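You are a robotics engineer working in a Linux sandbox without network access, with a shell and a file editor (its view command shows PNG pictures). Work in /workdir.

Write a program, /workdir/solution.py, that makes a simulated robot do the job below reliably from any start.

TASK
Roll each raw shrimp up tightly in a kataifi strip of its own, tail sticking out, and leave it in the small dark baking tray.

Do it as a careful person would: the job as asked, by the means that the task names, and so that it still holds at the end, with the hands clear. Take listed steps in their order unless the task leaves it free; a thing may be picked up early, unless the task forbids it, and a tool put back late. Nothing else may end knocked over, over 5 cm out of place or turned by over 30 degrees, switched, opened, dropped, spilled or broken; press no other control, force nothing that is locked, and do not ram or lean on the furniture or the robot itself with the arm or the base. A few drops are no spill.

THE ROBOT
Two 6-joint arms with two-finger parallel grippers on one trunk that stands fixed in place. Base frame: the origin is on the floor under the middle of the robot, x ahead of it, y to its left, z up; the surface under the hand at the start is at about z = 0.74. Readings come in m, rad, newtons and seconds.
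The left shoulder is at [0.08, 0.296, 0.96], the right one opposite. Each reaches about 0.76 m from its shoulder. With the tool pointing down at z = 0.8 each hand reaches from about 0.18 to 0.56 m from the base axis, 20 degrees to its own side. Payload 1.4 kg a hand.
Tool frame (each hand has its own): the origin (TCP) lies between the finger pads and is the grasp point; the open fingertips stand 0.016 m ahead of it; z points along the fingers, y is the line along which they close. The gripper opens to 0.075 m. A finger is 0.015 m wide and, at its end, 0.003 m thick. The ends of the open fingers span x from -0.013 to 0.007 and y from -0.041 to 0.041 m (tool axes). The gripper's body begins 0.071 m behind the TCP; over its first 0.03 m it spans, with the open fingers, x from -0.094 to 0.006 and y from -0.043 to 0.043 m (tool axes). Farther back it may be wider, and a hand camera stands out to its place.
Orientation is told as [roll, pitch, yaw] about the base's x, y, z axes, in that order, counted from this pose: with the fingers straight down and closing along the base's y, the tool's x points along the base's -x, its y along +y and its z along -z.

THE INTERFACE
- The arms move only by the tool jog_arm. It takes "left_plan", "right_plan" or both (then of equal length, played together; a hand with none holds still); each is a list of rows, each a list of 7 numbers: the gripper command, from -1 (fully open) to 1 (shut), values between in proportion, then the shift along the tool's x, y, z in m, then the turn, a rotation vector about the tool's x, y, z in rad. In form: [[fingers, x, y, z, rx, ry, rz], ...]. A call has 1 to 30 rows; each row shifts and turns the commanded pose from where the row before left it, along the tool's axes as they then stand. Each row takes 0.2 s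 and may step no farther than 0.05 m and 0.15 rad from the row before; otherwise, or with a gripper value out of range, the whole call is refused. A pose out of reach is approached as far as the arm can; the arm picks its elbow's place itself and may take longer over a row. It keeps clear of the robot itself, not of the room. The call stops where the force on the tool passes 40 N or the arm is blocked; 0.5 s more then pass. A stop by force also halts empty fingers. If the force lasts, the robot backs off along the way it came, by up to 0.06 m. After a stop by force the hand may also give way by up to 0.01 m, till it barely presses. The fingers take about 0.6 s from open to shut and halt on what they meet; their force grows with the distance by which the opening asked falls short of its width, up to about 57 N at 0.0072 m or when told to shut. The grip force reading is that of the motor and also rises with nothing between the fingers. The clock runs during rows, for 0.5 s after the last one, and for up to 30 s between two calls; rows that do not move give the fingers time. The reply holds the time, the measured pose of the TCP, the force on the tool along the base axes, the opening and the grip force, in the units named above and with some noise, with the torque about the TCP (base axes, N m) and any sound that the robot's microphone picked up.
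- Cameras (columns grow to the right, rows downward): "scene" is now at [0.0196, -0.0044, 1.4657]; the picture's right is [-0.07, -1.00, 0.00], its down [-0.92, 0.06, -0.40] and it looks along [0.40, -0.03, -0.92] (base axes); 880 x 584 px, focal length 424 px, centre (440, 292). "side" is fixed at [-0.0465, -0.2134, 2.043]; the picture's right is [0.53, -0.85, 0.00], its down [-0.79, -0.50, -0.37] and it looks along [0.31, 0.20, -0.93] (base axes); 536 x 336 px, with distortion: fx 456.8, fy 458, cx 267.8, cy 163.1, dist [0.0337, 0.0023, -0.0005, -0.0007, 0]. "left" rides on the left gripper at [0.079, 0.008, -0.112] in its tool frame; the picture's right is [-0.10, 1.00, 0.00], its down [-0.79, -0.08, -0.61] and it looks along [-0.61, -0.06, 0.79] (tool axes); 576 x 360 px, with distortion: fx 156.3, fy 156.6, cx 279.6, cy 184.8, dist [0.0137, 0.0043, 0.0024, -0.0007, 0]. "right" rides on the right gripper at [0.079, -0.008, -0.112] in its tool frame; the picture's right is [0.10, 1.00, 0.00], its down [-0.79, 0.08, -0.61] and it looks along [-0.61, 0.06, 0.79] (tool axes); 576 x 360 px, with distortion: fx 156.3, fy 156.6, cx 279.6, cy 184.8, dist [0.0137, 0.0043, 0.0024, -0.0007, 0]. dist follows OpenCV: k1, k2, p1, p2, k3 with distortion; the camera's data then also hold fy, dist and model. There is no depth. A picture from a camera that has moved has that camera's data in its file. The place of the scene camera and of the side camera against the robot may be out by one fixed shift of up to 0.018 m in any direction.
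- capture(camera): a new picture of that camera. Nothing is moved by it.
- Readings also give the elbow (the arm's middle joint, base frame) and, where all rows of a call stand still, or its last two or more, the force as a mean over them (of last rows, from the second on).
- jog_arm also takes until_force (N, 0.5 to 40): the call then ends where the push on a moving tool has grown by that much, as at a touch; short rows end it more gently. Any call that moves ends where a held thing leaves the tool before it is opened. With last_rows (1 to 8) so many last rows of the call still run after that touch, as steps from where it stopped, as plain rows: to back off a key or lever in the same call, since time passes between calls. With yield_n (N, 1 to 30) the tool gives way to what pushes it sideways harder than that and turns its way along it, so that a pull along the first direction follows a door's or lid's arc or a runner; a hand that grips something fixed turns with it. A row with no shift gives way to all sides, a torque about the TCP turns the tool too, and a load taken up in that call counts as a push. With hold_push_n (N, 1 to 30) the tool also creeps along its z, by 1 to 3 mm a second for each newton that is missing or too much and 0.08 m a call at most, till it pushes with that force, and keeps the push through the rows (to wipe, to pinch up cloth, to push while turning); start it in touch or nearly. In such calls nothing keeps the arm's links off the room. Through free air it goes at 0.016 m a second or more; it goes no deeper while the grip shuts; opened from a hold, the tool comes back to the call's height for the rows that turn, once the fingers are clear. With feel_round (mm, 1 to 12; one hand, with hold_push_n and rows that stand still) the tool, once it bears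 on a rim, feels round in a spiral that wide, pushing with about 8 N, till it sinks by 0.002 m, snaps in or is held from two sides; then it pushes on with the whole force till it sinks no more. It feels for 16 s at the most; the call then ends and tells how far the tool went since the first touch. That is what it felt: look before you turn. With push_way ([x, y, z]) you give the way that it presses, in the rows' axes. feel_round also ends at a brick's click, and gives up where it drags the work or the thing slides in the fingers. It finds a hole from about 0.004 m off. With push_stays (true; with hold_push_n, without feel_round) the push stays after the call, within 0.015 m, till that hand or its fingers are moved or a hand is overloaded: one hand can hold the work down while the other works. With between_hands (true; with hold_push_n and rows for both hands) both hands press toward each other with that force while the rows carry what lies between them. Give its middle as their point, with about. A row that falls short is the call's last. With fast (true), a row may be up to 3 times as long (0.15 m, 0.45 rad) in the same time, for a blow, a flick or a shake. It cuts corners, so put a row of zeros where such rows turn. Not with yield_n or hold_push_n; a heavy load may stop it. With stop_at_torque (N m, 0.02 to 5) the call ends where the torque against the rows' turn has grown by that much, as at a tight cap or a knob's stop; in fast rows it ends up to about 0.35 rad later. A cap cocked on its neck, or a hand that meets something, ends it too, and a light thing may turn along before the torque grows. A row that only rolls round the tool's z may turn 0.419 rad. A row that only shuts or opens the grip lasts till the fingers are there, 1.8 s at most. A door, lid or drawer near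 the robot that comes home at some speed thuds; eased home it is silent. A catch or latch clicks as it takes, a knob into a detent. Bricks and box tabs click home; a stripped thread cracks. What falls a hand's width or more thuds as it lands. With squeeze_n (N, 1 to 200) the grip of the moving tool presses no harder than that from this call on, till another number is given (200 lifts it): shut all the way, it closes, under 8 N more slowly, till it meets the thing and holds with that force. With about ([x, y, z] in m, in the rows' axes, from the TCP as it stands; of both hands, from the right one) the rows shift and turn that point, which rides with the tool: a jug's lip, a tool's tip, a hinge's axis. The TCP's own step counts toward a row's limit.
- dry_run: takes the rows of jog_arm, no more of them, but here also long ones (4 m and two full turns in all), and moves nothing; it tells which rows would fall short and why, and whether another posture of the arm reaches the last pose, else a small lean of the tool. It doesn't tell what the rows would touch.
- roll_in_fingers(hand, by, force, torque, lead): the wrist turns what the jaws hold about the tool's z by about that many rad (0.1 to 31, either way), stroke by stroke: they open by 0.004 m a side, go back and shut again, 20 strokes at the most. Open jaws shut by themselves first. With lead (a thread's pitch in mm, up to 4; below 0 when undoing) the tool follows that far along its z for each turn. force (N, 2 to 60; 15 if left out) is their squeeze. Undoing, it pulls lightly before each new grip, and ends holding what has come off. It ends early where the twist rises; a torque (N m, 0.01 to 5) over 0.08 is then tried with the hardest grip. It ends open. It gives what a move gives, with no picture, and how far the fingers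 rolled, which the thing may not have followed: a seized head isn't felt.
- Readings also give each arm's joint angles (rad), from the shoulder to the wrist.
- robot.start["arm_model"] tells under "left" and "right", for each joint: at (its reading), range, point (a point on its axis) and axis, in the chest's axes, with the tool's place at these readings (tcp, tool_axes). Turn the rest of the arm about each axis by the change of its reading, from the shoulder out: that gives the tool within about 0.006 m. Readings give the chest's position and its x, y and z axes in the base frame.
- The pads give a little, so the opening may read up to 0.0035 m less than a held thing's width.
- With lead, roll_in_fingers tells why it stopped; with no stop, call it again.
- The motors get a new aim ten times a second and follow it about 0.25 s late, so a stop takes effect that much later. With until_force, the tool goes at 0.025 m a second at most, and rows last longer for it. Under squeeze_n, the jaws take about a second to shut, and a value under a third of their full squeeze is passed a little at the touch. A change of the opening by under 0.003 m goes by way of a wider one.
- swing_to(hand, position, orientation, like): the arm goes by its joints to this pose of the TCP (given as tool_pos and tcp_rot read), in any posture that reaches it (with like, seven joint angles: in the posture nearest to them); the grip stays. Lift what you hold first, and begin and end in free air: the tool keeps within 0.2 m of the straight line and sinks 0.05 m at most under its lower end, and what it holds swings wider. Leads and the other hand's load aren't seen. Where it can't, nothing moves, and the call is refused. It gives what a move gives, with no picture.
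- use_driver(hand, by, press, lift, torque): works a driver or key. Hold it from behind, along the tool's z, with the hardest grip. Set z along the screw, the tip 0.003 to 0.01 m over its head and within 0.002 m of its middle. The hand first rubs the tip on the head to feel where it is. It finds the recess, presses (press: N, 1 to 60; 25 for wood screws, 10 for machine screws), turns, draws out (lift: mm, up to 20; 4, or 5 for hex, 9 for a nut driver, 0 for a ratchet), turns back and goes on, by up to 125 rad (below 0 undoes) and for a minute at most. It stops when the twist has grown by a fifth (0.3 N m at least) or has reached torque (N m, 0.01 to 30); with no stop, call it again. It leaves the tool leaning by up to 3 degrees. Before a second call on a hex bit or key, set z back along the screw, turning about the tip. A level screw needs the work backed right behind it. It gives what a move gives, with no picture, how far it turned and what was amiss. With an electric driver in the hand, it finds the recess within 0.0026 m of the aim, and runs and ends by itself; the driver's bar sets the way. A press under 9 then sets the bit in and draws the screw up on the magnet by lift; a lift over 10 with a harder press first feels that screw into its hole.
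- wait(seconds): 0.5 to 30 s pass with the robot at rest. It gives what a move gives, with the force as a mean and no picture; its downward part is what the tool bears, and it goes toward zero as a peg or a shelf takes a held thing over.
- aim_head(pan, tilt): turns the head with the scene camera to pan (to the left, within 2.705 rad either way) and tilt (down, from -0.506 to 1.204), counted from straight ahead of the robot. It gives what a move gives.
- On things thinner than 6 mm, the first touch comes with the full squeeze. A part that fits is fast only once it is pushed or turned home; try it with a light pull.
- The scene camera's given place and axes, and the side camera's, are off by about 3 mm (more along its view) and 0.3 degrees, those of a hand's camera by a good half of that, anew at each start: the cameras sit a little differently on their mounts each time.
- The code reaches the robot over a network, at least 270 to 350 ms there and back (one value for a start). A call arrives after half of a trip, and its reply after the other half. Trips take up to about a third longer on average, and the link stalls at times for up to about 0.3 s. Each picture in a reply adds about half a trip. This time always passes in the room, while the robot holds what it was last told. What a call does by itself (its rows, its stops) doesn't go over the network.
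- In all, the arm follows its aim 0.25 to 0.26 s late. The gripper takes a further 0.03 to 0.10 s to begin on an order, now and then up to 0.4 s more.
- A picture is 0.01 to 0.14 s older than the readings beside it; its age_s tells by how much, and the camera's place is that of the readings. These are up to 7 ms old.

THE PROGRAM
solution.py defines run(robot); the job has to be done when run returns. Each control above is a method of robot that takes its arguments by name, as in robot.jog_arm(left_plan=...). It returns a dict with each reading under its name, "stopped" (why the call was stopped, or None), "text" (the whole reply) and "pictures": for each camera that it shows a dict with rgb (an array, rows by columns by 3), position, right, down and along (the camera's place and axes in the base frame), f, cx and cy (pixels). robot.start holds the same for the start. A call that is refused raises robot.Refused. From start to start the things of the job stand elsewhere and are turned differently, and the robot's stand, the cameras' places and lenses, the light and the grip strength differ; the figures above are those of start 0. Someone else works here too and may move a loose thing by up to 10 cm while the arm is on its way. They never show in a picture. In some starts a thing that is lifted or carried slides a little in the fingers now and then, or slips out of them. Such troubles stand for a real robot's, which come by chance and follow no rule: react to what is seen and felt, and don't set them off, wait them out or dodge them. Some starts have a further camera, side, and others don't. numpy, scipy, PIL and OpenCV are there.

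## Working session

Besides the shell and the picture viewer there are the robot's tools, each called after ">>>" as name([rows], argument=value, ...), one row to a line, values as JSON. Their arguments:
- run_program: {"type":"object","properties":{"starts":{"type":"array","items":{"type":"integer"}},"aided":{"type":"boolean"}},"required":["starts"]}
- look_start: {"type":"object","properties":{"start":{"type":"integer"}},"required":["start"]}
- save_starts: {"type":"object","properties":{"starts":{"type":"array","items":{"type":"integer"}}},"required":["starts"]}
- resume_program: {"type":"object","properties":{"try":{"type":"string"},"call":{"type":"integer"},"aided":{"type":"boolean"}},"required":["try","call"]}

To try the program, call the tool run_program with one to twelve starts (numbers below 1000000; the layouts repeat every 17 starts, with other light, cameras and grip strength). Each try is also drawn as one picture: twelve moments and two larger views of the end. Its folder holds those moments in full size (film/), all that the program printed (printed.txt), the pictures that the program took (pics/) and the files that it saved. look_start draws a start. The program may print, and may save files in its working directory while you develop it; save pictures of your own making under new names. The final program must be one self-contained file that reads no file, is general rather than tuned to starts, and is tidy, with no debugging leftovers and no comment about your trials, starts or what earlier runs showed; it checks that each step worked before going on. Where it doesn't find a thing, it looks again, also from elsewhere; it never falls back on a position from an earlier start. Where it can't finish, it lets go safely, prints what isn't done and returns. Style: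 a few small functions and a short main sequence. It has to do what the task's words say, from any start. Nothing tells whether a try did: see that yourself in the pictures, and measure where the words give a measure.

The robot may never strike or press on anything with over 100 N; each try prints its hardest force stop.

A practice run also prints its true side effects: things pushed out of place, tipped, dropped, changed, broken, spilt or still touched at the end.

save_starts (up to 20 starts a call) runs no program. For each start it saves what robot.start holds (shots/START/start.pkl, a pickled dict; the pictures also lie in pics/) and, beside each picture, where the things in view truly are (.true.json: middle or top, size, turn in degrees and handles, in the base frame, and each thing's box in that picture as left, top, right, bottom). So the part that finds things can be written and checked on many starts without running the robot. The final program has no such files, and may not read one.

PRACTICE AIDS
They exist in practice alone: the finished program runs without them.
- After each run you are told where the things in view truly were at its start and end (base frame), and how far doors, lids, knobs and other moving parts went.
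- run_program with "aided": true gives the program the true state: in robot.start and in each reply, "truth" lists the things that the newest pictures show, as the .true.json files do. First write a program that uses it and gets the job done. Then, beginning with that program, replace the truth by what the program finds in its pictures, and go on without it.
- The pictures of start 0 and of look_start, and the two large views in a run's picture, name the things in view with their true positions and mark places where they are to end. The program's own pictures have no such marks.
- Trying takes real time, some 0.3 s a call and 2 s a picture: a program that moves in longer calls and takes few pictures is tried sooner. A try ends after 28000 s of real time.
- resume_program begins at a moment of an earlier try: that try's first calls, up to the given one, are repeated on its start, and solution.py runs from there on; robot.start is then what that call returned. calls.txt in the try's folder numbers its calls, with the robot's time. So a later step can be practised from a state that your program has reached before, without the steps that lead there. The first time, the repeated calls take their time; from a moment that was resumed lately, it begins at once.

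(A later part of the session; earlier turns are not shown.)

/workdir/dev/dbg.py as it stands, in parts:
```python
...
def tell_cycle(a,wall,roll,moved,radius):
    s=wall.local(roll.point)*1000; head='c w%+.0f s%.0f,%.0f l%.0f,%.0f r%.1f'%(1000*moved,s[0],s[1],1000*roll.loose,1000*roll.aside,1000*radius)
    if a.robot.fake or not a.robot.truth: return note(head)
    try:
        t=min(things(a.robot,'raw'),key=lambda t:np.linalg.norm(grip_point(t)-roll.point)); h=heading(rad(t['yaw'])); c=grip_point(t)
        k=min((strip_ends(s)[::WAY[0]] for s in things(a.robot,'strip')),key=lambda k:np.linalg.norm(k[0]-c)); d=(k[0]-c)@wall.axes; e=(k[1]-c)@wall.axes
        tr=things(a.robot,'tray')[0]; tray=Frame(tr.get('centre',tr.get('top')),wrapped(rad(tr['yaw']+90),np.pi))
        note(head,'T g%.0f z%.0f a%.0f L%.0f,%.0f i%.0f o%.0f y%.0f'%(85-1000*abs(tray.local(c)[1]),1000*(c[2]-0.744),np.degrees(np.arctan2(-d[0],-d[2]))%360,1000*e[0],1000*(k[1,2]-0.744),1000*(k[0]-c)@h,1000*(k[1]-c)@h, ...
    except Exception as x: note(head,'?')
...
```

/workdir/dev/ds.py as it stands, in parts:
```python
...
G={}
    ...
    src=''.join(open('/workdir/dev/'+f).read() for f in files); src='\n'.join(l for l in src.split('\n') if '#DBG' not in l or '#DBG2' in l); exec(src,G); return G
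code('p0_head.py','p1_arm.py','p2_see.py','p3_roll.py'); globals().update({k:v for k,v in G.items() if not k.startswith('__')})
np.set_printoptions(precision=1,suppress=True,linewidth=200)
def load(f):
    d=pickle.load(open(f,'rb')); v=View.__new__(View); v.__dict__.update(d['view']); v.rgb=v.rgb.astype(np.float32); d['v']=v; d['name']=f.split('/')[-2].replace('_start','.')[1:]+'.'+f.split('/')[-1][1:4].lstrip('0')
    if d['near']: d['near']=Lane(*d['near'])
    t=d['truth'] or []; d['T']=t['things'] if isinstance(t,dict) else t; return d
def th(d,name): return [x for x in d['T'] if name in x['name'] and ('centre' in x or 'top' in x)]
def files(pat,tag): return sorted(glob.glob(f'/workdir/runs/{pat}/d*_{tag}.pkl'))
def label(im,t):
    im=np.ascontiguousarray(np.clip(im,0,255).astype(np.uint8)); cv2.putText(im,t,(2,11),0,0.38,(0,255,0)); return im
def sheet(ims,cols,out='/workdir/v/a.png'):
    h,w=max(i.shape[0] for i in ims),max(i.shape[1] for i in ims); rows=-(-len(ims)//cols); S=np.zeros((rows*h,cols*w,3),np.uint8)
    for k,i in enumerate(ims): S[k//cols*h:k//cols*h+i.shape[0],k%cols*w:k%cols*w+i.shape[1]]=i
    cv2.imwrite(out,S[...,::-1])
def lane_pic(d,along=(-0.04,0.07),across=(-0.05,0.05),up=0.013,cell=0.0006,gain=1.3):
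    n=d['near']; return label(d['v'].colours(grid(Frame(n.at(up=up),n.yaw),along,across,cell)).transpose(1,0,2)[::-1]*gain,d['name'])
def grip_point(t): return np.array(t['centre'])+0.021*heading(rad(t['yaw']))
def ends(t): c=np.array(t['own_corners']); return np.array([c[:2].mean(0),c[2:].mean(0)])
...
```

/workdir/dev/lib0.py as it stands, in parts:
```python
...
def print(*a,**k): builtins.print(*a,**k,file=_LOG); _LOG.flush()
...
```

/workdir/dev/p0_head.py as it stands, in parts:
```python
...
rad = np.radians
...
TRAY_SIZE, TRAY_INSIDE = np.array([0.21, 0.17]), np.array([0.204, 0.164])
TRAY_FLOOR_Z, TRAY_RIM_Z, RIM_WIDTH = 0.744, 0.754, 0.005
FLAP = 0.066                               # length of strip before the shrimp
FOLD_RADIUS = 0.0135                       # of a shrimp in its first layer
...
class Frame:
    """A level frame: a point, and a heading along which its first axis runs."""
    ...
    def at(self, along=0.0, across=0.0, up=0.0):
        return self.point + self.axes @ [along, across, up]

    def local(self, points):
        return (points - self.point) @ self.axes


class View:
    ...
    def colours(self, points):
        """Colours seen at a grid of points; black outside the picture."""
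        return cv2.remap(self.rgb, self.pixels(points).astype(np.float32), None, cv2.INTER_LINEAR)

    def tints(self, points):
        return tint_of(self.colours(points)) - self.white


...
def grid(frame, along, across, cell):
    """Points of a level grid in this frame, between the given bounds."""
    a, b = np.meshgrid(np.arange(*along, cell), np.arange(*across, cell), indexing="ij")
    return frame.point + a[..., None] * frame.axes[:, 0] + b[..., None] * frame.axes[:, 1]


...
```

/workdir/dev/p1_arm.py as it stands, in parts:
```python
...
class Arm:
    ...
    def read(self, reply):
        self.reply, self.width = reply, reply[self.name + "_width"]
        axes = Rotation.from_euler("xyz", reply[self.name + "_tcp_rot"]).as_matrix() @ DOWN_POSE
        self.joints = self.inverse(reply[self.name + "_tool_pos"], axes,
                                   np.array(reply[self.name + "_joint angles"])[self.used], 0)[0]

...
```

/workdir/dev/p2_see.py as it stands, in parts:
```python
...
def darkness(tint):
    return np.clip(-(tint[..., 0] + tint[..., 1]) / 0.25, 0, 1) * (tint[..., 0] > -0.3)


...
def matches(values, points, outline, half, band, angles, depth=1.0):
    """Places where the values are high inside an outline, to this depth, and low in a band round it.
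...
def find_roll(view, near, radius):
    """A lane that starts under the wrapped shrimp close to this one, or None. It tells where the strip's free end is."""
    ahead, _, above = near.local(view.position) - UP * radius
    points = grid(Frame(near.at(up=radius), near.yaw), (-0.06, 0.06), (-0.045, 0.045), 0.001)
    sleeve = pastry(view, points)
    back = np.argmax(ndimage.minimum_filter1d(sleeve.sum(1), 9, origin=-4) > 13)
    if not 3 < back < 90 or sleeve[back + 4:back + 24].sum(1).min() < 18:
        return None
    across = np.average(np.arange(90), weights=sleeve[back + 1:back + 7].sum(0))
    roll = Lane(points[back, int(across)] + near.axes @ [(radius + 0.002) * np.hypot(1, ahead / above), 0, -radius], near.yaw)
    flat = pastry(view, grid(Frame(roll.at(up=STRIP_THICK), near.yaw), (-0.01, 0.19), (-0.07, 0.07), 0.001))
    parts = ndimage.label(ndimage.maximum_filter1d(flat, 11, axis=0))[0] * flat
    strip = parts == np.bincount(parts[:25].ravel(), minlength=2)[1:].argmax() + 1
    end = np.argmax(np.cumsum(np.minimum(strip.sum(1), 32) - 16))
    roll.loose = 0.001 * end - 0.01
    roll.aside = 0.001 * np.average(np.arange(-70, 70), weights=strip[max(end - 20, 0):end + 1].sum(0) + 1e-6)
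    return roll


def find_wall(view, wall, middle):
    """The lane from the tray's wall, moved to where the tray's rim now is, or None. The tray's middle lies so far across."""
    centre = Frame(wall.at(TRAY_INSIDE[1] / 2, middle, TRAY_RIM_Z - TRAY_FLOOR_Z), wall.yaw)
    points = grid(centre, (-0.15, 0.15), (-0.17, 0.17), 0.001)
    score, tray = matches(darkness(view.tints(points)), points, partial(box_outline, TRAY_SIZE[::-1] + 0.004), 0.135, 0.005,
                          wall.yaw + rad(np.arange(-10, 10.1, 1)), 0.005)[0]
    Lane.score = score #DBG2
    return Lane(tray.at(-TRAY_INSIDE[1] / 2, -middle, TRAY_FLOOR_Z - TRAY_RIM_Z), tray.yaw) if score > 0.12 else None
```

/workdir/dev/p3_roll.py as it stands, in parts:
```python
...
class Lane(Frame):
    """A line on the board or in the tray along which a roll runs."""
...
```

View /workdir/v/a.png

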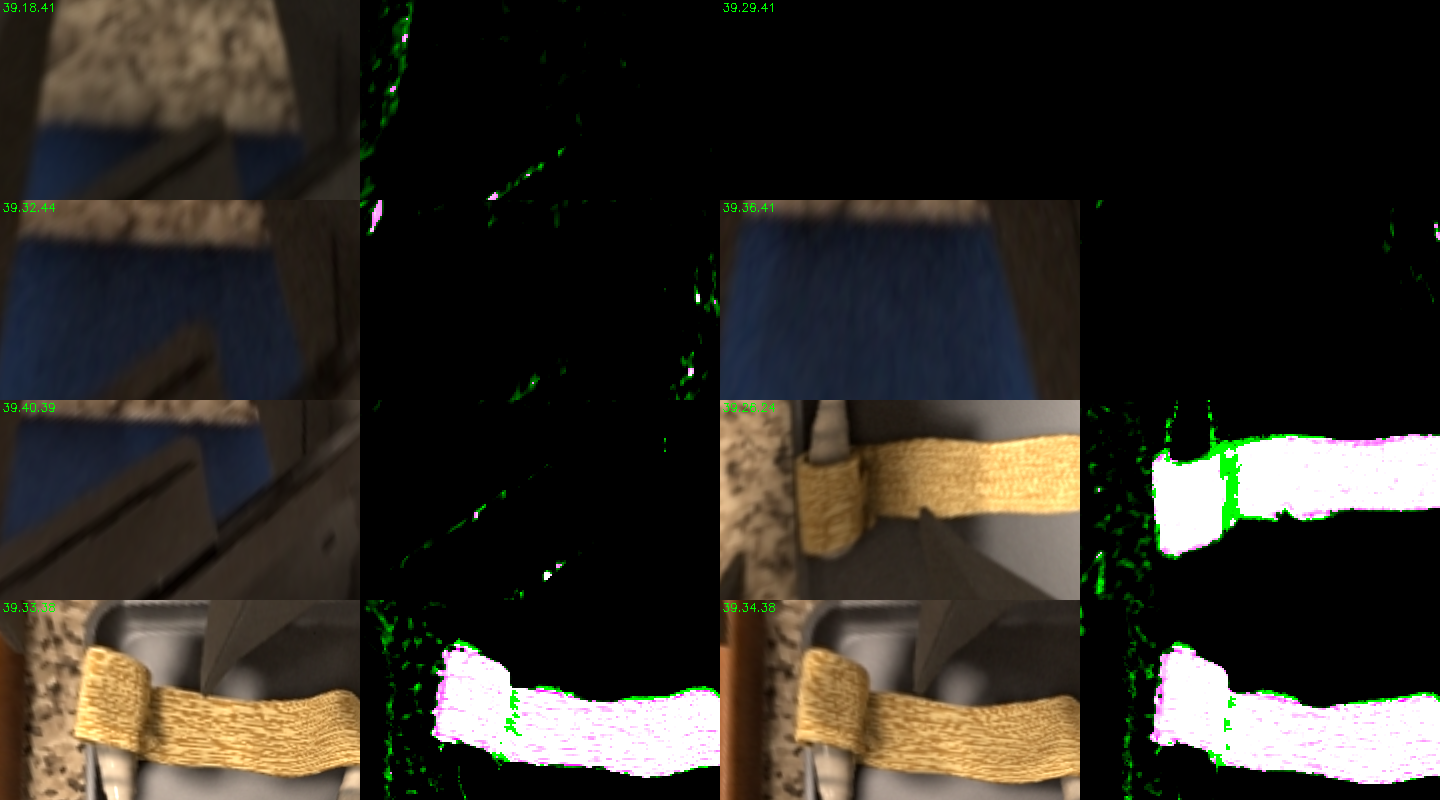

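```bash
cd /workdir/dev; cat t_wall.py; cat > t1.py <<'E'
from ds import *
L=[('18',40),('29',40),('32',43),('40',38)]
ims=[]
for s,n in L:
    f=files('039_start'+s,'wall'); f=[x for x in f if '/d%03d'%n in x][0]
    d=load(f); v=d['v']; wall=d['near']; middle=d['args'][0]
    centre = Frame(wall.at(TRAY_INSIDE[1] / 2, middle, TRAY_RIM_Z - TRAY_FLOOR_Z), wall.yaw)
    P = grid(centre, (-0.15, 0.15), (-0.17, 0.17), 0.001)
    ims+=[label(cv2.resize(v.rgb,None,fx=0.83,fy=0.83)*1.2,d['name']),v.colours(P)*1.2,np.dstack([darkness(v.tints(P))*255]*3)]
    print(d['name'],wall.point*1000,middle,d['found'])
sheet(ims,3)
E
python3 t1.py
```

```text
import sys,time; sys.path.insert(0,'/workdir/dev')
from ds import *
G['Lane']=Lane; bad=[]; allres=[]; t0=time.time()
for run in sorted(glob.glob('/workdir/runs/'+sys.argv[1]+'_start*')):
    es=[]
    for f in sorted(glob.glob(run+'/d*_wall.pkl'))[::int(sys.argv[2]) if sys.argv[2:] else 1]:
        d=load(f); t=th(d,'tray')[0]; tray=Frame(t.get('top',t.get('centre')),wrapped(rad(t['yaw']+90),np.pi)); n=d['near']
        w=find_wall(d['v'],n,*d['args']); side=np.sign(tray.local(n.point)[1])
        es.append((None if w is None else 1000*(0.082-side*tray.local(w.point)[1]),None if w is None else np.degrees(wrapped(w.yaw-tray.yaw-np.pi/2,np.pi)),f,Lane.score,None if w is None else 1000*tray.local(w.at(0.082,d['args'][0]))[0], d['found'] and 1000*(0.082-side*tray.local(d['found'][0])[1])))
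    if not es: continue
    m=np.median([e[0] for e in es if e[0] is not None]); r=[None if e[0] is None else round(e[0]-m) for e in es]
    bad+=[e[2] for e,x in zip(es,r) if x is None or abs(x)>3]; allres+=[x for x in r if x is not None]
    print(run[-10:].replace('_start','.'),'%+d'%side,'m%.0f old%.0f'%(m,np.median([e[5] for e in es if e[5] is not None])),'bad',[x for x in r if x is None or abs(x)>2],'yaw %.1f %.1f'%(np.mean([e[1] for e in es if e[1] is not None]),np.std([e[1] for e in es if e[1] is not None])),'sc %.2f x%.0f'%(min(e[3] for e in es),np.std([e[4] for e in es if e[4] is not None])),end=' ; ')
print(len(bad),len(allres),time.time()-t0)
if bad: sheet([lane_pic(load(f),along=(-0.06,0.2),across=(-0.12,0.12),up=0.01,cell=0.001,gain=1.7) for f in bad[::max(1,len(bad)//12)][:12]],6)
39.18.40 [ 498.2 -370.1  742.4] 0.021500000000000036 (array([ 0.6, -0.4,  0.7]), 1.5707963267948966)
39.29.40 [ 491.4 -274.1  741.9] 0.05150000000000001 (array([ 0.3, -0.4,  0.7]), 1.5707963267948966)
39.32.43 [ 546.  -373.7  740.2] 0.05150000000000007 (array([ 0.7, -0.4,  0.7]), 1.5707963267948966)
39.40.38 [ 485.2 -411.4  743.2] 0.05150000000000001 (array([ 0.7, -0.4,  0.7]), 1.5533430342749532)
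```

View /workdir/v/a.png

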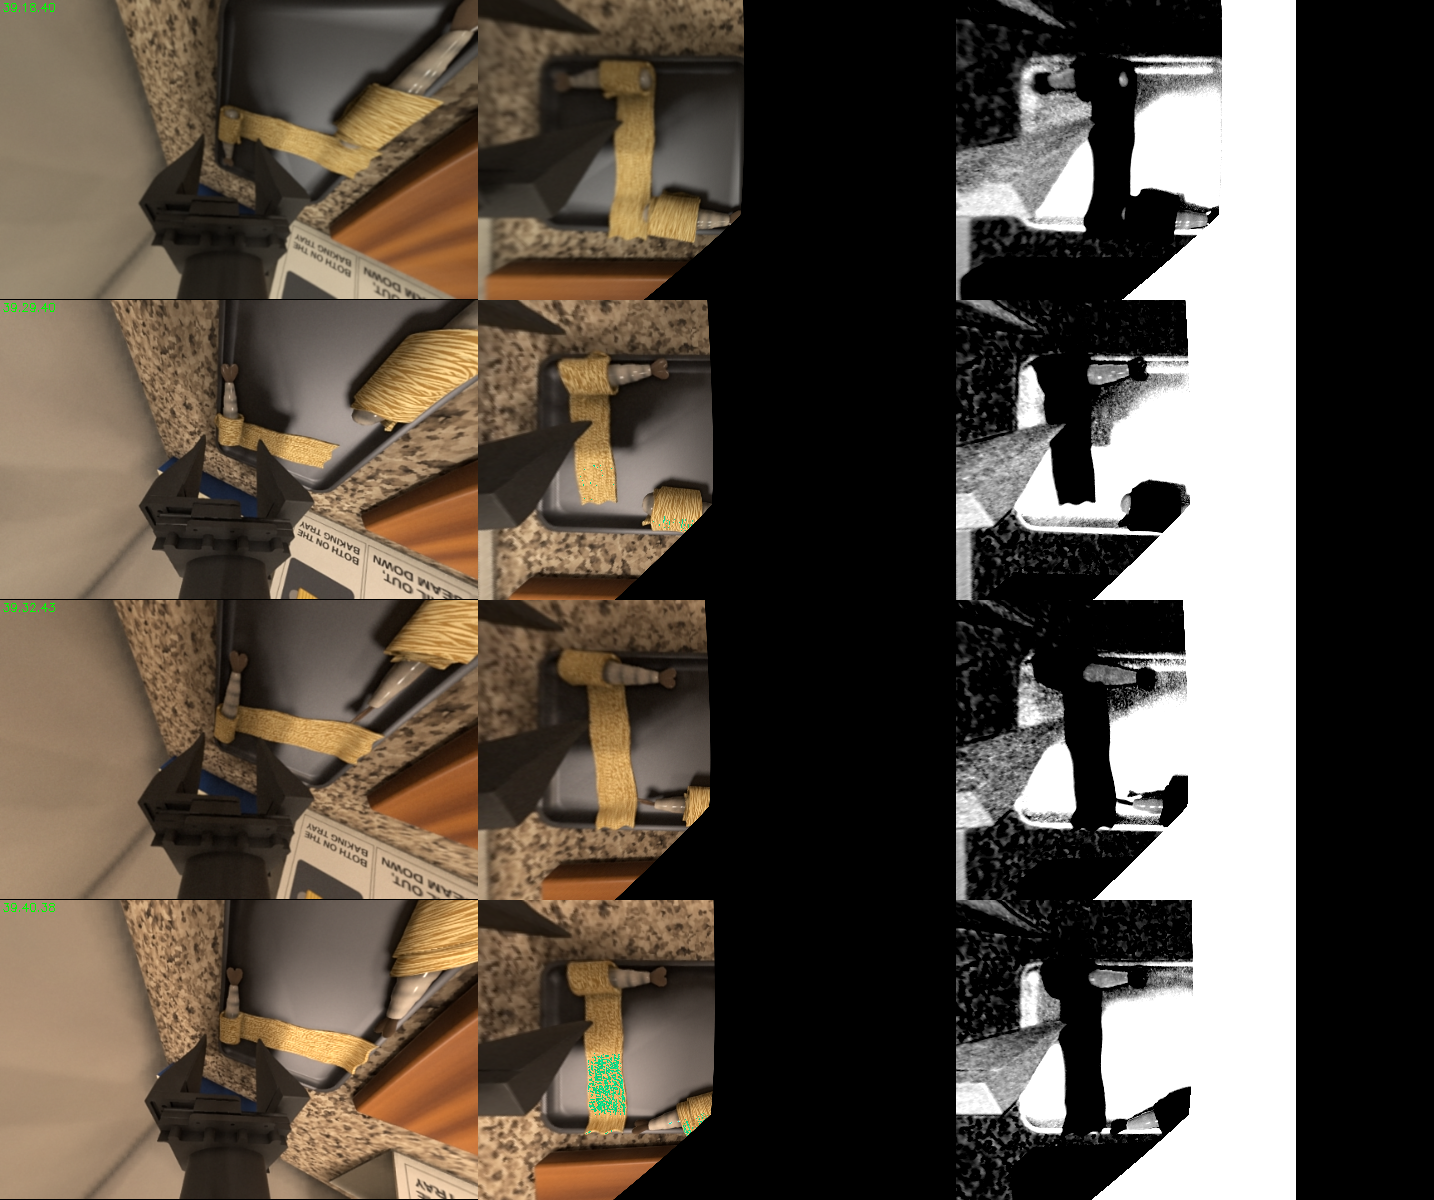

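```bash
cd /workdir; for s in 30 31 34 26; do echo == $s; grep -n -B2 -A2 'left the tool' runs/039_start$s/log.txt | cut -c1-130; grep -n 'left the tool' runs/039_start$s/calls.txt | cut -c1-200; done; sed -n 60,66p runs/039_start30/calls.txt | cut -c1-220; grep -h '^held\|^laid\|^wrapped\|^folded\|^pinched' runs/039_start{39,29,36}/log.txt | cut -c1-120
```

```text
== 30
14-carry right [-5.  0. 42. 20.] floor -1.6
15-pinched w26 tip3,10 s10,4,14 y-3 a215 r17 o5 L161,4,1
16:STOP right stopped in row 11 (right hand): the held thing left the tool; the commanded pose is now th []
17-over w0 tip26,25 s297,21,32 y24 a75 r84 o-75 L-48,-36,23
18-STUCK the folded shrimp slipped out of the fingers
== 31
7-laid [67.  1.] w75 tip64,63 s63,-3,13 y1 a80 r70 o-1 L161,1,-1
8-pinch floor -1.0
9:STOP right stopped in row 10 (right hand): the held thing left the tool; the commanded pose is now th []
10-held right -5 5 over-217 w3 tip8,3 s66,-2,13 y1 a82 r68 o-1 L161,1,-1
11:STOP right stopped in row 5 (right hand): the held thing left the tool; the commanded pose is now the []
12-wrapped 40 w2 tip14,10 s66,-2,13 y1 a89 r61 o3 L161,1,-1
13-folded w74 tip67,57 s70,-2,13 y0 a135 r63 o1 L156,1,-1
== 34
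7-laid [71. -2.] w75 tip70,61 s70,-12,12 y0 a81 r70 o3 L161,5,-1
8-pinch floor -0.8
9:STOP right stopped in row 10 (right hand): the held thing left the tool; the commanded pose is now th []
10-held right -5 5 over-215 w3 tip9,4 s66,-6,12 y0 a87 r65 o-0 L161,5,-1
11-wrapped 40 w2 tip91,17 s70,-6,12 y-1 a241 r21 o4 L157,5,-1
--
39-laid [71. -2.] w75 tip69,61 s67,-11,12 y1 a81 r69 o3 L163,8,-1
40-pinch floor -1.0
41:STOP left stopped in row 10 (left hand): the held thing left the tool; the commanded pose is now the []
42-held left -5 5 over-215 w2 tip8,3 s65,-7,12 y1 a83 r68 o3 L163,8,-1
43-wrapped 40 w2 tip89,16 s69,-7,13 y4 a277 r20 o3 L159,8,-1
== 26
3-cal right 588 [-0.3 -0.   0.2 -0.8  2.1 -2.6] [-6.   2.7  0.2] high -0.3 [0.21 0.29 4.52]
4-way -1 t75
5:pick left [83.  0. 10.] floor -6.1 z5.8 w20.8 STOP left stopped in row 7 (left hand): the held thing left the tool; the commande
6-w0.0
7:pick left [93.  0. 10.] floor -6.4 z5.8 w20.8 STOP left stopped in row 7 (left hand): the held thing left the tool; the commande
8-w0.0
9-pick left [87.  0. 10.] floor -3.2 z7.1 w0.0 w0.0
--
16-laid [70.  5.] w75 tip68,62 s66,11,10 y1 a82 r68 o-5 L161,-4,-1
17-pinch floor -0.5
18:STOP right stopped in row 10 (right hand): the held thing left the tool; the commanded pose is now th []
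19-held right -5 5 over-215 w3 tip10,3 s65,7,10 y1 a90 r61 o-2 L161,-4,-1
20-wrapped 40 w2 tip90,14 s67,7,10 y3 a251 r26 o1 L158,-4,-1
60 106.6 s jog_arm
61 109.0 s jog_arm
62 109.3 s capture
63 112.5 s jog_arm
64 112.9 s capture
65 114.7 s jog_arm
66 116.2 s jog_arm
laid [63.  3.] w75 tip65,59 s72,16,13 y0 a79 r64 o-3 L166,-3,-1
held right -5 5 over-215 w3 tip10,2 s74,11,13 y0 a84 r59 o-0 L166,-2,-1
wrapped 40 w2 tip71,25 s73,10,12 y0 a195 r21 o3 L167,-2,-1
folded w75 tip62,59 s74,11,13 y0 a201 r21 o1 L166,-2,-1
pinched w22 tip-6,12 s-1,21,15 y-2 a197 r22 o-0 L178,-8,0
laid [64. -1.] w75 tip70,61 s75,9,12 y0 a80 r66 o1 L166,4,-1
held right -5 20 over-216 w2 tip10,7 s76,10,12 y0 a80 r65 o1 L166,4,-1
wrapped 40 w2 tip74,22 s73,7,14 y2 a78 r64 o5 L168,8,-1
folded w75 tip61,60 s75,3,11 y17 a81 r64 o8 L167,12,-1
held right -5 20 over-217 w2 tip8,8 s76,2,11 y17 a81 r64 o8 L167,12,-1
wrapped 40 w2 tip79,19 s76,2,11 y17 a81 r64 o8 L167,12,-1
folded w75 tip63,61 s75,2,11 y18 a81 r64 o8 L167,12,-1
held right -5 20 over-216 w2 tip11,7 s74,3,11 y18 a90 r58 o8 L167,12,-1
wrapped 40 w2 tip76,24 s75,6,12 y9 a231 r18 o14 L166,9,-1
folded w75 tip65,61 s75,6,12 y12 a229 r18 o15 L166,9,-1
pinched w23 tip6,11 s15,2,14 y0 a200 r26 o15 L168,8,-1
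laid [71. -4.] w75 tip71,61 s68,8,12 y3 a79 r71 o5 L160,5,1
laid [67.  2.] w75 tip67,60 s63,15,13 y1 a78 r67 o-2 L164,-2,1
held right -40 5 over16 w2 tip11,8 s61,12,13 y1 a90 r63 o-2 L164,-2,1
wrapped 10 w2 tip89,19 s67,12,13 y0 a232 r22 o4 L159,-2,1
folded w75 tip66,56 s50,11,13 y2 a202 r25 o4 L175,-2,1
pinched w23 tip4,8 s-2,7,14 y3 a181 r21 o4 L169,-11,1
laid [67.  2.] w75 tip67,63 s62,11,13 y2 a78 r69 o-5 L164,-1,1
held left -40 5 over20 w2 tip16,8 s67,19,13 y2 a95 r63 o-2 L163,-1,1
wrapped 20 w2 tip83,22 s68,19,13 y4 a217 r32 o-4 L161,-1,1
folded w75 tip68,61 s67,19,13 y3 a275 r26 o-5 L162,-1,1
pinched w25 tip5,9 s-0,10,11 y2 a296 r19 o-5 L155,-9,-1
pinched w29 tip9,10 s20,8,11 y1 a301 r14 o-7 L132,-7,1
laid [ 61. -14.] w75 tip65,61 s55,2,12 y-9 a78 r64 o9 L166,9,1
laid [66. -1.] w75 tip66,62 s59,8,13 y0 a78 r67 o2 L163,2,1
held right -40 5 over18 w2 tip13,8 s61,7,13 y0 a91 r62 o2 L163,2,1
wrapped 20 w2 tip82,21 s62,7,12 y0 a225 r24 o9 L162,2,1
folded w75 tip65,60 s61,7,13 y0 a236 r25 o9 L163,2,1
pinched w27 tip6,8 s-4,9,12 y1 a232 r16 o8 L159,-7,-0
laid [69.  2.] w75 tip70,61 s64,16,13 y1 a79 r71 o-5 L160,-2,1
held left -40 5 over19 w4 tip15,9 s66,19,13 y1 a96 r66 o-3 L160,-1,1
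wrapped -10 w4 tip90,22 s70,19,13 y2 a208 r28 o-8 L156,-1,1
folded w75 tip71,62 s66,19,13 y1 a212 r31 o-4 L160,-0,1
pinched w27 tip5,8 s-3,18,12 y2 a209 r21 o-2 L153,-3,2
pinched w22 tip3,10 s13,25,11 y-5 a175 r26 o-6 L158,-16,0
```

```bash
cd /workdir; grep -n -A12 'def pinch_end' dev/old3/p3_roll.py dev/old2/*.py dev/old/*.py 2>/dev/null | grep 'linspace'; grep -h -A1 'pinch floor' runs/03[4-9]_*/log.txt | grep -v '^--' | sed 's/STOP.*/STOP/; s/ over.* w/ w/; s/ s[0-9].*//; s/pinch floor //' | paste - - | sort | awk '{printf "%s | ", $0} NR%4==0{print ""}'; echo; grep -c 'left the tool' runs/03[4-9]_*/log.txt | grep -v ':0'; grep -h '^pick.*left the tool' runs/03[0-9]_*/log.txt | cut -c1-100; grep -h '^pick' runs/03[4-9]_*/log.txt | wc -l
```

```text
dev/old3/p3_roll.py-235-    widths = np.linspace(opening, 0.002, 8)
dev/old2/p3_roll.py-44-    widths = np.linspace(opening, 0, 8)
dev/old2/p3_roll_a.py-175-    widths = np.linspace(opening, 0.002, 8)
dev/old2/p3_roll_b.py-231-    widths = np.linspace(opening, 0.002, 8)
-0.1	held right -5 5 w3 tip9,3 | -0.2	held right -5 5 w3 tip9,3 | -0.4	held right -5 5 w3 tip9,3 | -0.5	STOP | 
-0.5	STOP | -0.5	STOP | -0.5	held right -5 5 w2 tip10,3 | -0.5	held right -5 5 w2 tip10,3 | 
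-0.5	held right -5 5 w3 tip10,3 | -0.5	held right -5 5 w3 tip10,3 | -0.7	STOP | -0.7	held left -5 5 w2 tip10,3 | 
-0.7	held right -5 5 w2 tip11,2 | -0.7	held right -5 5 w4 tip12,2 | -0.8	STOP | -0.8	held right -5 5 w3 tip10,2 | 
-0.8	held right -5 5 w4 tip11,2 | -0.9	held right -5 5 w2 tip10,3 | -0.9	held right -5 5 w4 tip10,2 | -0.9	held right -5 5 w4 tip10,3 | 
-0.9	held right -5 5 w4 tip11,2 | -1.0	STOP | -1.0	STOP | -1.0	held left -5 5 w2 tip10,2 | 
-1.0	held right -5 5 w3 tip10,2 | -1.0	held right -5 5 w3 tip12,2 | -1.1	STOP | -1.1	held right -5 5 w3 tip11,2 | 
-1.1	held right -5 5 w3 tip11,3 | -1.2	STOP | -1.2	held right -5 5 w3 tip10,3 | -1.3	held right -5 5 w3 tip9,2 | 
-1.4	held right -5 5 w3 tip9,2 | -1.7	held right -5 5 w3 tip13,2 | -1.9	held left -5 5 w2 tip11,2 | -2.3	held right -5 5 w3 tip10,2 | 
0.5	held right -5 5 w3 tip9,3 | 1.1	held right -5 20 w2 tip11,7 | 1.3	held right -5 20 w2 tip10,7 | 1.4	held right -5 14 w3 tip12,6 | 
1.7	held right -5 20 w2 tip8,8 | 2.3	held left -5 10 w3 tip11,5 | 
runs/034_start0/log.txt:2
runs/034_start1/log.txt:1
runs/034_start3/log.txt:1
runs/035_start0/log.txt:1
runs/035_start1/log.txt:1
runs/035_start11/log.txt:1
runs/035_start5/log.txt:1
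runs/035_start7/log.txt:1
runs/037_start17/log.txt:1
runs/037_start23/log.txt:1
runs/037_start25/log.txt:2
runs/037_start28/log.txt:1
runs/038_start22/log.txt:2
runs/039_start18/log.txt:1
runs/039_start25/log.txt:2
runs/039_start26/log.txt:3
runs/039_start30/log.txt:1
runs/039_start31/log.txt:2
runs/039_start34/log.txt:2
pick [19.  0. 10.] floor 6.2 STOP left stopped in row 7 (left hand): the held thing left the tool; t
pick [-2.  0. 10.] floor 4.0 STOP left stopped in row 7 (left hand): the held thing left the tool; t
pick [-87.   0.  10.] floor 7.9 STOP left stopped in row 7 (left hand): the held thing left the tool
pick [-88.   0.  10.] floor 6.2 STOP left stopped in row 5 (left hand): the held thing left the tool
pick right [ 0.  0. 10.] floor -0.1 STOP right stopped in row 7 (right hand): the held thing left th
pick right [98.  0. 10.] floor -0.3 STOP right stopped in row 7 (right hand): the held thing left th
pick right [13.  0. 10.] floor 0.3 STOP right stopped in row 7 (right hand): the held thing left the
pick right [ 5.  0. 10.] floor 1.0 z4.9 w20.8 STOP right stopped in row 7 (right hand): the held thi
pick right [ 5.  0. 10.] floor 1.0 z5.0 w20.8 STOP right stopped in row 7 (right hand): the held thi
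pick left [83.  0. 10.] floor -6.1 z5.8 w20.8 STOP left stopped in row 7 (left hand): the held thing
pick left [93.  0. 10.] floor -6.4 z5.8 w20.8 STOP left stopped in row 7 (left hand): the held thing
179
```

```bash
cd /workdir; python3 - <<'E'
import glob,re
for f in sorted(glob.glob('runs/03*_start*/log.txt')):
    L=open(f).read().split('\n'); o=[]
    for i,l in enumerate(L):
        if 'left the tool' in l and not L[i-1].startswith('pinch floor'):
            prev=l if l.startswith('pick') else L[i-1]
            o.append(re.sub(r' tip.*? s\S+ y\S+','',re.sub(r'STOP.*','',prev))[:42]+' @'+re.search(r'row (\d+)',l)[1])
    if o: print(f[5:-8],o)
E
grep -h '^pinched' runs/03[5-9]*/log.txt | wc -l; cat runs/039_start30/calls.txt | sed -n 66,92p | tr '\n' ';'
```

```text
030_start23 [' turned w16 t122 a255 r12 o-38 L94,-23,4 | @10']
030_start24 ['  in w30 t71 a135 r1 o57 L87,8,1 @8']
032_start0 ['pinched w18 a177 r19 o8 L166,-8,-3 @6']
032_start10 ['pinched w25 a199 r19 o3 L162,3,-0 @10']
032_start11 ['pick [19.  0. 10.] floor 6.2  @7']
032_start13 ['pick [-2.  0. 10.] floor 4.0  @7', 'pick [-87.   0.  10.] floor 7.9  @7']
032_start16 ['pick [-88.   0.  10.] floor 6.2  @5', 'w17.3 @4']
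034_start0 ['held right -5 5 over-215 w2 a84 r67 o-0 L1 @5']
034_start1 ['pick right [ 0.  0. 10.] floor -0.1  @7']
035_start1 ['pick right [98.  0. 10.] floor -0.3  @7']
035_start11 ['pick right [13.  0. 10.] floor 0.3  @7']
035_start5 ['held right -5 5 over-216 w3 a85 r68 o-2 L1 @6']
035_start7 ['pinched w22 a182 r32 o-7 L164,16,0 @6']
037_start17 ['pinched w28 a105 r10 o8 L119,-4,-0 @5']
037_start23 ['pick right [ 5.  0. 10.] floor 1.0 z4.9 w2 @7']
037_start25 ['pinched w26 a276 r22 o-4 L137,1,-1 @13']
037_start28 ['pinched w24 a97 r12 o8 L98,-3,1 @5']
038_start22 ['held right -5 5 over-216 w2 a79 r63 o-3 L1 @10']
039_start18 ['  rode 22 w32 a151 r11 o-7 L51,-31,3 @1']
039_start25 ['pick right [ 5.  0. 10.] floor 1.0 z5.0 w2 @7', 'carry right [-15.   0.  42.  10.] floor 1. @2']
039_start26 ['pick left [83.  0. 10.] floor -6.1 z5.8 w2 @7', 'pick left [93.  0. 10.] floor -6.4 z5.8 w2 @7']
039_start30 ['pinched w26 a215 r17 o5 L161,4,1 @11']
039_start31 ['held right -5 5 over-217 w3 a82 r68 o-1 L1 @5']
100
66 116.2 s jog_arm;67 117.6 s jog_arm;68 119.1 s jog_arm;69 120.6 s jog_arm;70 122.0 s jog_arm;71 123.5 s jog_arm;72 126.4 s jog_arm;73 132.2 s jog_arm;74 133.8 s jog_arm;75 137.3 s jog_arm;76 137.7 s capture;77 141.5 s jog_arm;78 142.8 s aim_head;79 143.2 s capture;80 146.8 s jog_arm;81 148.5 s jog_arm;82 150.0 s jog_arm;83 151.5 s jog_arm;84 153.0 s jog_arm;85 154.4 s jog_arm;86 155.9 s jog_arm;87 157.4 s jog_arm;88 158.9 s jog_arm;89 160.3 s jog_arm;90 163.4 s jog_arm;91 163.8 s capture;92 165.7 s jog_arm;
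```

View /workdir/runs/039_start34/film.png

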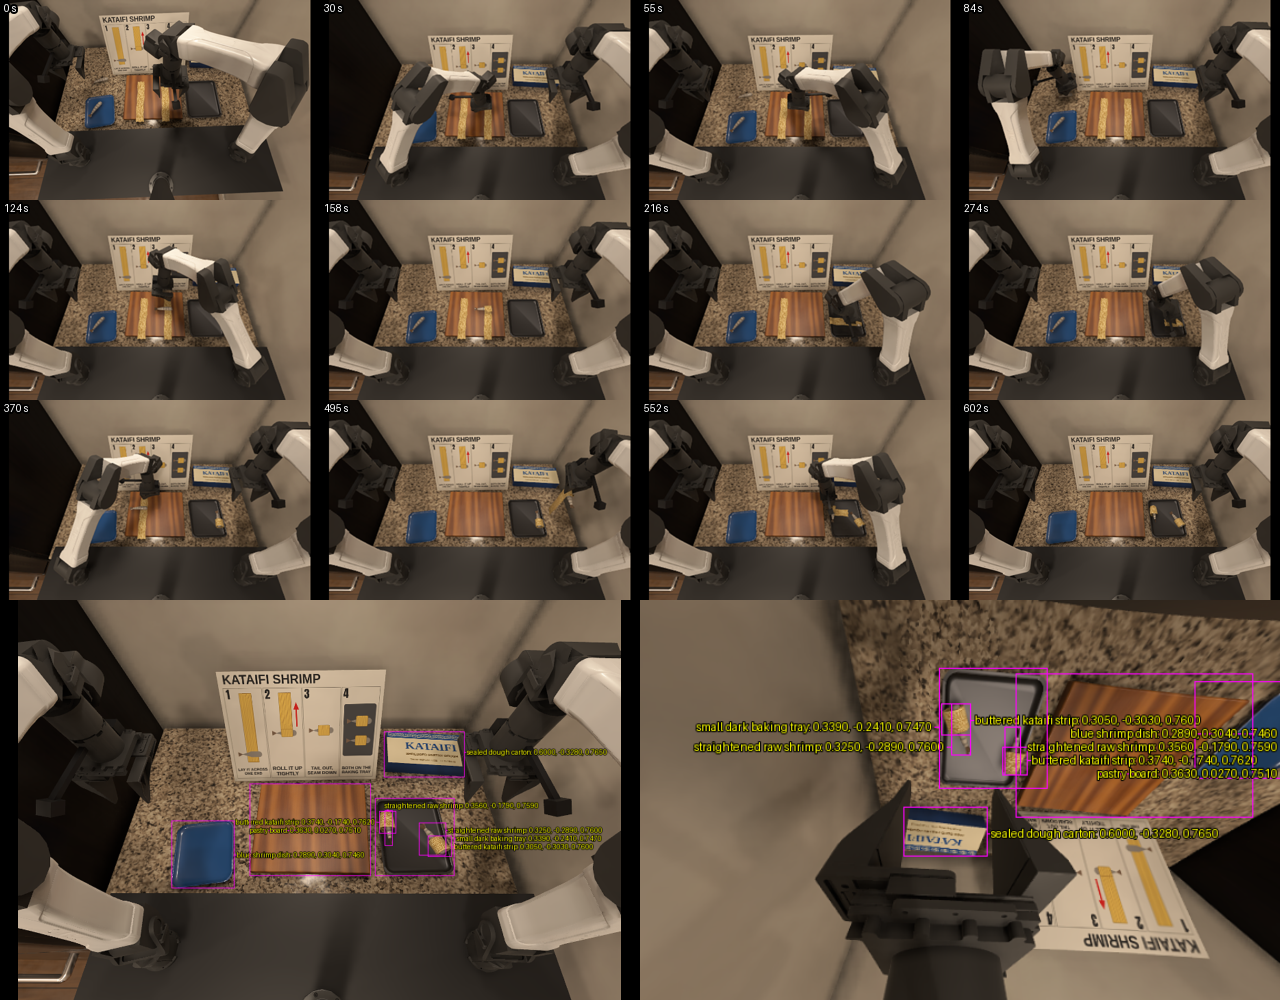

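```bash
cd /workdir; for s in 32 33 36 25 40; do echo == $s; grep -m1 -A7 '^lean' runs/039_start$s/log.txt | tail -7| cut -c1-100; done; grep -h "would meet\|joint . at" runs/039_start{26,33,30}/log.txt | cut -c1-220 | head -5; sed -n 5,16p runs/039_start26/log.txt | cut -c1-90
```

```text
== 32
c w-2 s11,10 l153,-3 r13.5 T g15 z13 a290 L150,8 i-1 o5 y2
  rode 20 w30 tip23,14 s12,-10,19 y0 a335 r13 o0 L129,-1,10
  back w26 tip18,15 s17,-5,22 y0 a4 r16 o2 L121,2,8
c w-2 s7,8 l141,-4 r13.8 T g15 z16 a314 L135,4 i-2 o6 y4
  rode 21 w32 tip22,14 s9,-12,18 y-4 a355 r11 o0 L118,1,8
  back w24 tip18,14 s19,-13,20 y5 a52 r14 o6 L106,12,8
c w-1 s7,4 l127,1 r12.9 T g19 z18 a8 L117,4 i-5 o-12 y-0
== 33
c w-4 s7,-9 l174,-17 r13.5 T g17 z13 a253 L158,17 i12 o-13 y-1
  rode 23 w31 tip24,14 s16,-8,14 y-1 a282 r14 o14 L137,-11,19
  back w25 tip18,16 s18,-10,19 y-3 a352 r11 o11 L128,-15,4
c w-2 s6,-8 l144,-5 r13.5 T g16 z13 a289 L139,2 i11 o-10 y1
  rode 23 w31 tip26,15 s21,-2,18 y-6 a31 r9 o12 L113,-12,4
  back w28 tip19,17 s19,-7,20 y-5 a93 r11 o13 L105,-11,4
c w+0 s10,-5 l115,-3 r14.6 T g21 z15 a75 L110,2 i12 o-3 y3
== 36
c w-5 s8,11 l167,-30 r13.5 T g16 z12 a262 L154,14 i8 o-26 y0
  rode 20 w31 tip22,15 s4,-18,13 y-13 a300 r19 o4 L136,-24,15
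  back w26 tip17,17 s4,-10,16 y-13 a353 r14 o8 L134,-20,2
c w-1 s8,-5 l144,-18 r13.7 T g17 z14 a328 L138,2 i9 o5 y10
  rode 21 w31 tip23,15 s8,-6,14 y-9 a38 r15 o9 L117,-20,2
  back w27 tip20,17 s10,-9,16 y-4 a100 r15 o10 L107,-18,2
c w+0 s16,-3 l113,-16 r14.3 T g21 z13 a87 L110,2 i8 o-15 y1
== 25
c w-4 s12,-6 l155,20 r13.5 T g17 z14 a293 L150,12 i-0 o-14 y2
  rode 23 w31 tip25,14 s33,1,16 y4 a342 r12 o-0 L128,15,12
  back w25 tip18,16 s34,-1,20 y9 a34 r14 o1 L124,6,2
c w+0 s14,5 l128,7 r14.1 T g21 z15 a2 L128,1 i-1 o-12 y-3
  rode 24 w32 tip27,16 s41,-4,20 y0 a92 r12 o2 L100,5,2
  back w28 tip19,17 s33,3,16 y-2 a170 r11 o1 L85,7,2
c w-1 s10,9 l94,5 r15.1 T g23 z13 a156 L85,1 i-3 o-2 y3
== 40
c w-4 s13,3 l154,-6 r13.5 T g16 z13 a316 L151,12 i4 o14 y2
  rode 20 w31 tip22,13 s23,4,16 y2 a42 r11 o-5 L131,-10,13
  back w25 tip19,14 s29,6,18 y4 a103 r11 o-5 L114,-9,4
c w-1 s21,0 l114,-6 r13.5 T g24 z14 a109 L113,4 i3 o21 y7
  rode 20 w31 tip22,13 s27,5,12 y1 a173 r15 o-3 L94,-10,4
  back w28 tip20,16 s29,6,16 y7 a223 r12 o-2 L81,-12,4
c w+0 s16,7 l86,-15 r14.8 T g20 z12 a211 L84,4 i2 o21 y7
STOP left  ["w 1 (row 1: the arm would meet the robot's body; short by 0.005 m and 0.017 rad)"]
STOP left  ["w 1 (row 1: the arm would meet the robot's body; short by 0.006 m and 0.017 rad)"]
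STOP left  ["w 1 (row 1: the arm would meet the robot's body; short by 0.008 m and 0.035 rad)"]
STOP left  ["w 1 (row 1: the arm would meet the robot's body; short by 0.007 m and 0.035 rad)"]
STOP left  ["w 1 (row 1: the arm would meet the robot's body; short by 0.004 m and 0.035 rad)"]
pick left [83.  0. 10.] floor -6.1 z5.8 w20.8 STOP left stopped in row 7 (left hand): the 
w0.0
pick left [93.  0. 10.] floor -6.4 z5.8 w20.8 STOP left stopped in row 7 (left hand): the 
w0.0
pick left [87.  0. 10.] floor -3.2 z7.1 w0.0 w0.0
NONE shrimp 10
STOP left  ["w 1 (row 1: the arm would meet the robot's body; short by 0.005 m and 0.017 r
pick left [90.  0. 10.] floor -6.3 z6.2 w20.3 w20.3
z0.7 F1 s9,-4,15.0 n231 | z50.3 F-2 s9,-1,8.0 n231
pick right [ 1.  0. 10.] floor 1.0 z6.8 w20.3 w20.3
z0.1 F2 s4,-6,14.0 n229 | z49.9 F-2 s2,-6,10.0 n229
laid [70.  5.] w75 tip68,62 s66,11,10 y1 a82 r68 o-5 L161,-4,-1
```

```bash
cd /workdir/dev; cat > t1.py <<'E'
from ds import *
n=0
for run in sorted(glob.glob('/workdir/runs/03[2-9]_start*')):
    fs=sorted(glob.glob(run+'/d*_*.pkl'))
    if not fs: continue
    n+=1; last={}; out=[]
    for f in fs:
        if not ('scene' in f or 'shrimp' in f or 'wall' in f): continue
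        d=load(f)
        for nm in ('tray','board','dish'):
            t=[x for x in th(d,nm) if 'centre' in x]
            if t:
                c=np.array(t[0]['centre'])
                if nm in last and np.linalg.norm(c-last[nm])>0.02: out.append((nm,f[-14:-4],round(d['t']),(1000*(c-last[nm]))[:2].round()))
                last[nm]=c
        if 'shrimp' in f and d['t']<100 and d['near'].point[2]<0.75:
            cs=[grip_point(x) for x in th(d,'raw')]
            if cs and min(np.linalg.norm((c-d['near'].point)[:2]) for c in cs)>0.03 and not any(o[0]=='S' for o in out): out.append(('S',round(d['t'])))
    if out: print(run[-11:],out)
print(n)
E
python3 t1.py
```

```text
035_start12 [('S', 81)]
/035_start4 [('tray', '/d020_wall', 294, array([ -6., -24.]))]
037_start19 [('S', 83)]
038_start18 [('S', 80)]
038_start19 [('S', 82)]
038_start20 [('S', 79)]
038_start27 [('S', 78)]
039_start36 [('tray', '/d056_wall', 582, array([-5., 31.]))]
78
```

```bash
cd /workdir/dev; mkdir -p old4; cp p*.py dbg.py old4/; python3 - <<'E'
def sub(f,a,b):
    p=open(f).read(); assert p.count(a)==1,(f,a,p.count(a)); open(f,'w').write(p.replace(a,b))
def between(f,a,b,new):
    p=open(f).read(); i=p.index(a); j=p.index(b,i) if b else len(p); open(f,'w').write(p[:i]+new+p[j:])
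sub('p0_head.py',"FLAP = 0.066 ","FLAP = 0.074 ")
sub('p2_see.py',"    return np.clip(-(tint[..., 0] + tint[..., 1]) / 0.25, 0, 1) * (tint[..., 0] > -0.3)",
"    dark = np.clip(-(tint[..., 0] + tint[..., 1]) / 0.25, 0, 1) * (tint[..., 0] > -0.3)\n    return np.where(tint[..., 2] > -2.8, dark, 0.4)        # black lies outside the picture")
between('p2_see.py',"    parts = ndimage.label(","def find_wall",'''    roll.loose = 0.001 * np.argmax(np.cumsum(np.minimum(flat.sum(1), 32) - 14)) - 0.01
    return roll


''')
sub('p2_see.py',"(-0.01, 0.19), (-0.07, 0.07), 0.001))","(-0.01, 0.19), (-0.055, 0.055), 0.001))")
between('p2_see.py',"    score, tray = matches(darkness(view.tints(points)), points, partial(box_outline, TRAY_SIZE[::-1]",None,'''    found = matches(darkness(view.tints(points)), points, partial(box_outline, TRAY_SIZE[::-1] + 0.004), 0.135, 0.005,
                    wall.yaw + rad(np.arange(-10, 10.1, 1)), 0.005)
    Lane.score = next((score for score, tray in found if np.linalg.norm(tray.point - centre.point) < 0.035), 0) #DBG2
    return next((Lane(tray.at(-TRAY_INSIDE[1] / 2, -middle, TRAY_FLOOR_Z - TRAY_RIM_Z), tray.yaw) for score, tray in found
                 if score > 0.12 and np.linalg.norm(tray.point - centre.point) < 0.035), None)
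''')
sub('dbg.py',"l%.0f,%.0f r%.1f'%(1000*moved,s[0],s[1],1000*roll.loose,1000*roll.aside,1000*radius)","l%.0f r%.1f'%(1000*moved,s[0],s[1],1000*roll.loose,1000*radius)")
E
sed -i 's/s(-?\\d+),(-?\\d+) l(-?\\d+).\* r/s(-?\\d+),(-?\\d+) l(-?\\d+).* r/' brief.py
cat > t_loose.py <<'E'
from ds import *
import re
G['Lane']=Lane; res=[]
for f in files(sys.argv[1],'roll'):
    d=load(f); n=d['near']
    if n.point[2]>0.755 or not th(d,'raw') or not th(d,'strip'): continue
    t=min(th(d,'raw'),key=lambda t:np.linalg.norm(grip_point(t)-n.point)); c=grip_point(t)
    if np.linalg.norm((c-n.point)[:2])>0.035: continue
    k=min((ends(s)[::d['way']] for s in th(d,'strip')),key=lambda k:np.linalg.norm(k[0]-c)); L=1000*((k[1]-c)@n.axes)[0]
    r=find_roll(d['v'],n,*d['args']); res.append((L,r and 1000*r.loose,d['name'],f))
res.sort(key=lambda r:r[0])
print(' '.join('%.0f/%s'%(r[0],r[1] and round(r[1])) for r in res if r[0]<40))
print([(round(r[0]),r[1] and round(r[1]),r[2]) for r in res if r[0]>=40 and (r[1] is None or abs(r[1]-r[0]-5)>10)],len(res))
E
python3 t_loose.py '03[89]_*'; python3 t_wall.py 039 2 2>&1 | tail -3
```

```text
-18/26 -17/26 -11/19 -11/17 -9/17 -8/28 -7/23 -7/16 -4/19 -3/None -3/26 -2/18 0/18 4/20 5/None 6/20 6/20 7/20 8/21 8/36 9/18 11/17 11/19 11/16 12/22 12/18 14/15 20/27 24/30 27/27 30/31 32/40 36/42 38/47 38/45
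[(54, 106, '39.18.61'), (84, 124, '39.33.42'), (104, 153, '39.18.65'), (104, None, '39.31.75'), (104, None, '39.31.63'), (104, None, '39.31.69'), (105, None, '39.31.57'), (117, 178, '39.18.63'), (120, None, '39.25.56'), (121, None, '39.25.50'), (127, 95, '39.29.47'), (127, 97, '39.29.43'), (134, None, '39.31.53'), (135, None, '39.39.16'), (135, None, '39.39.18'), (143, None, '39.18.47'), (145, None, '39.36.51'), (156, None, '39.31.49'), (158, 174, '39.33.14'), (159, None, '39.31.31'), (159, None, '39.31.37'), (162, None, '39.31.43')] 147
39.18 -1 m-3 old-3 bad [5, 3, -10] yaw 0.2 1.6 sc 0.15 x43 ; 39.25 +1 m-1 old-1 bad [-11, -12, -12, 13, 12, 11] yaw -0.1 0.5 sc 0.29 x1 ; 39.26 -1 m4 old4 bad [] yaw -1.0 0.0 sc 0.38 x0 ; 39.29 -1 m9 old1 bad [-19, -17, -20, None, None] yaw -0.1 1.3 sc 0.00 x8 ; 39.30 -1 m3 old3 bad [] yaw 1.0 0.0 sc 0.44 x0 ; 39.31 +1 m8 old8 bad [-19] yaw -0.6 0.6 sc 0.26 x1 ; 39.32 +1 m7 old7 bad [-12, -4, None] yaw 1.3 0.4 sc 0.00 x57 ; 39.33 +1 m5 old5 bad [-10, -10, -11] yaw -0.1 0.2 sc 0.25 x1 ; 39.34 +1 m-3 old-3 bad [8, 9, 8] yaw -0.6 0.6 sc 0.19 x2 ; 39.36 -1 m-14 old-14 bad [29, 26, 25, 25, None] yaw 0.2 0.6 sc 0.02 x1 ; 39.39 +1 m4 old4 bad [-8] yaw 0.2 0.4 sc 0.31 x1 ; 39.40 -1 m-0 old2 bad [-6, -8, -8, 5, None, 3, 4] yaw 0.0 0.5 sc 0.00 x57 ; 35 92 17.270286083221436
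```

```bash
cd /workdir/dev; cat > t1.py <<'E'
from ds import *
G['Lane']=Lane
for s,n in [('18',40),('29',40),('32',43),('36',40),('40',38)]:
    f=[x for x in files('039_start'+s,'wall') if '/d%03d'%n in x][0]
    d=load(f); w=find_wall(d['v'],d['near'],*d['args']); print(s,w and d['near'].local(w.point)*1000,Lane.score)
ims=[]
for f in files('03[89]_*','roll'):
    d=load(f); n=d['near']
    if n.point[2]>0.755 or not th(d,'raw') or not th(d,'strip'): continue
    t=min(th(d,'raw'),key=lambda t:np.linalg.norm(grip_point(t)-n.point)); c=grip_point(t)
    if np.linalg.norm((c-n.point)[:2])>0.035: continue
    k=min((ends(s)[::d['way']] for s in th(d,'strip')),key=lambda k:np.linalg.norm(k[0]-c)); L=1000*((k[1]-c)@n.axes)[0]
    r=find_roll(d['v'],n,*d['args'])
    if L<31 and (r is None or r.loose>0.0215): d['name']+=' %.0f/%s'%(L,r and round(1000*r.loose)); ims.append(lane_pic(d,along=(-0.035,0.075),across=(-0.055,0.055),cell=0.0005,gain=1.1))
sheet(ims,6)
E
python3 t1.py
```

```text
18 [ -7.4 -10.6   0. ] 0.24390282
29 [-4.6  1.4  0. ] 0.17763504
32 [-8.9  0.4  0. ] 0.18064623
36 [-5. -1.  0.] 0.12852128
40 [-3.9  2.4  0. ] 0.21623158
```

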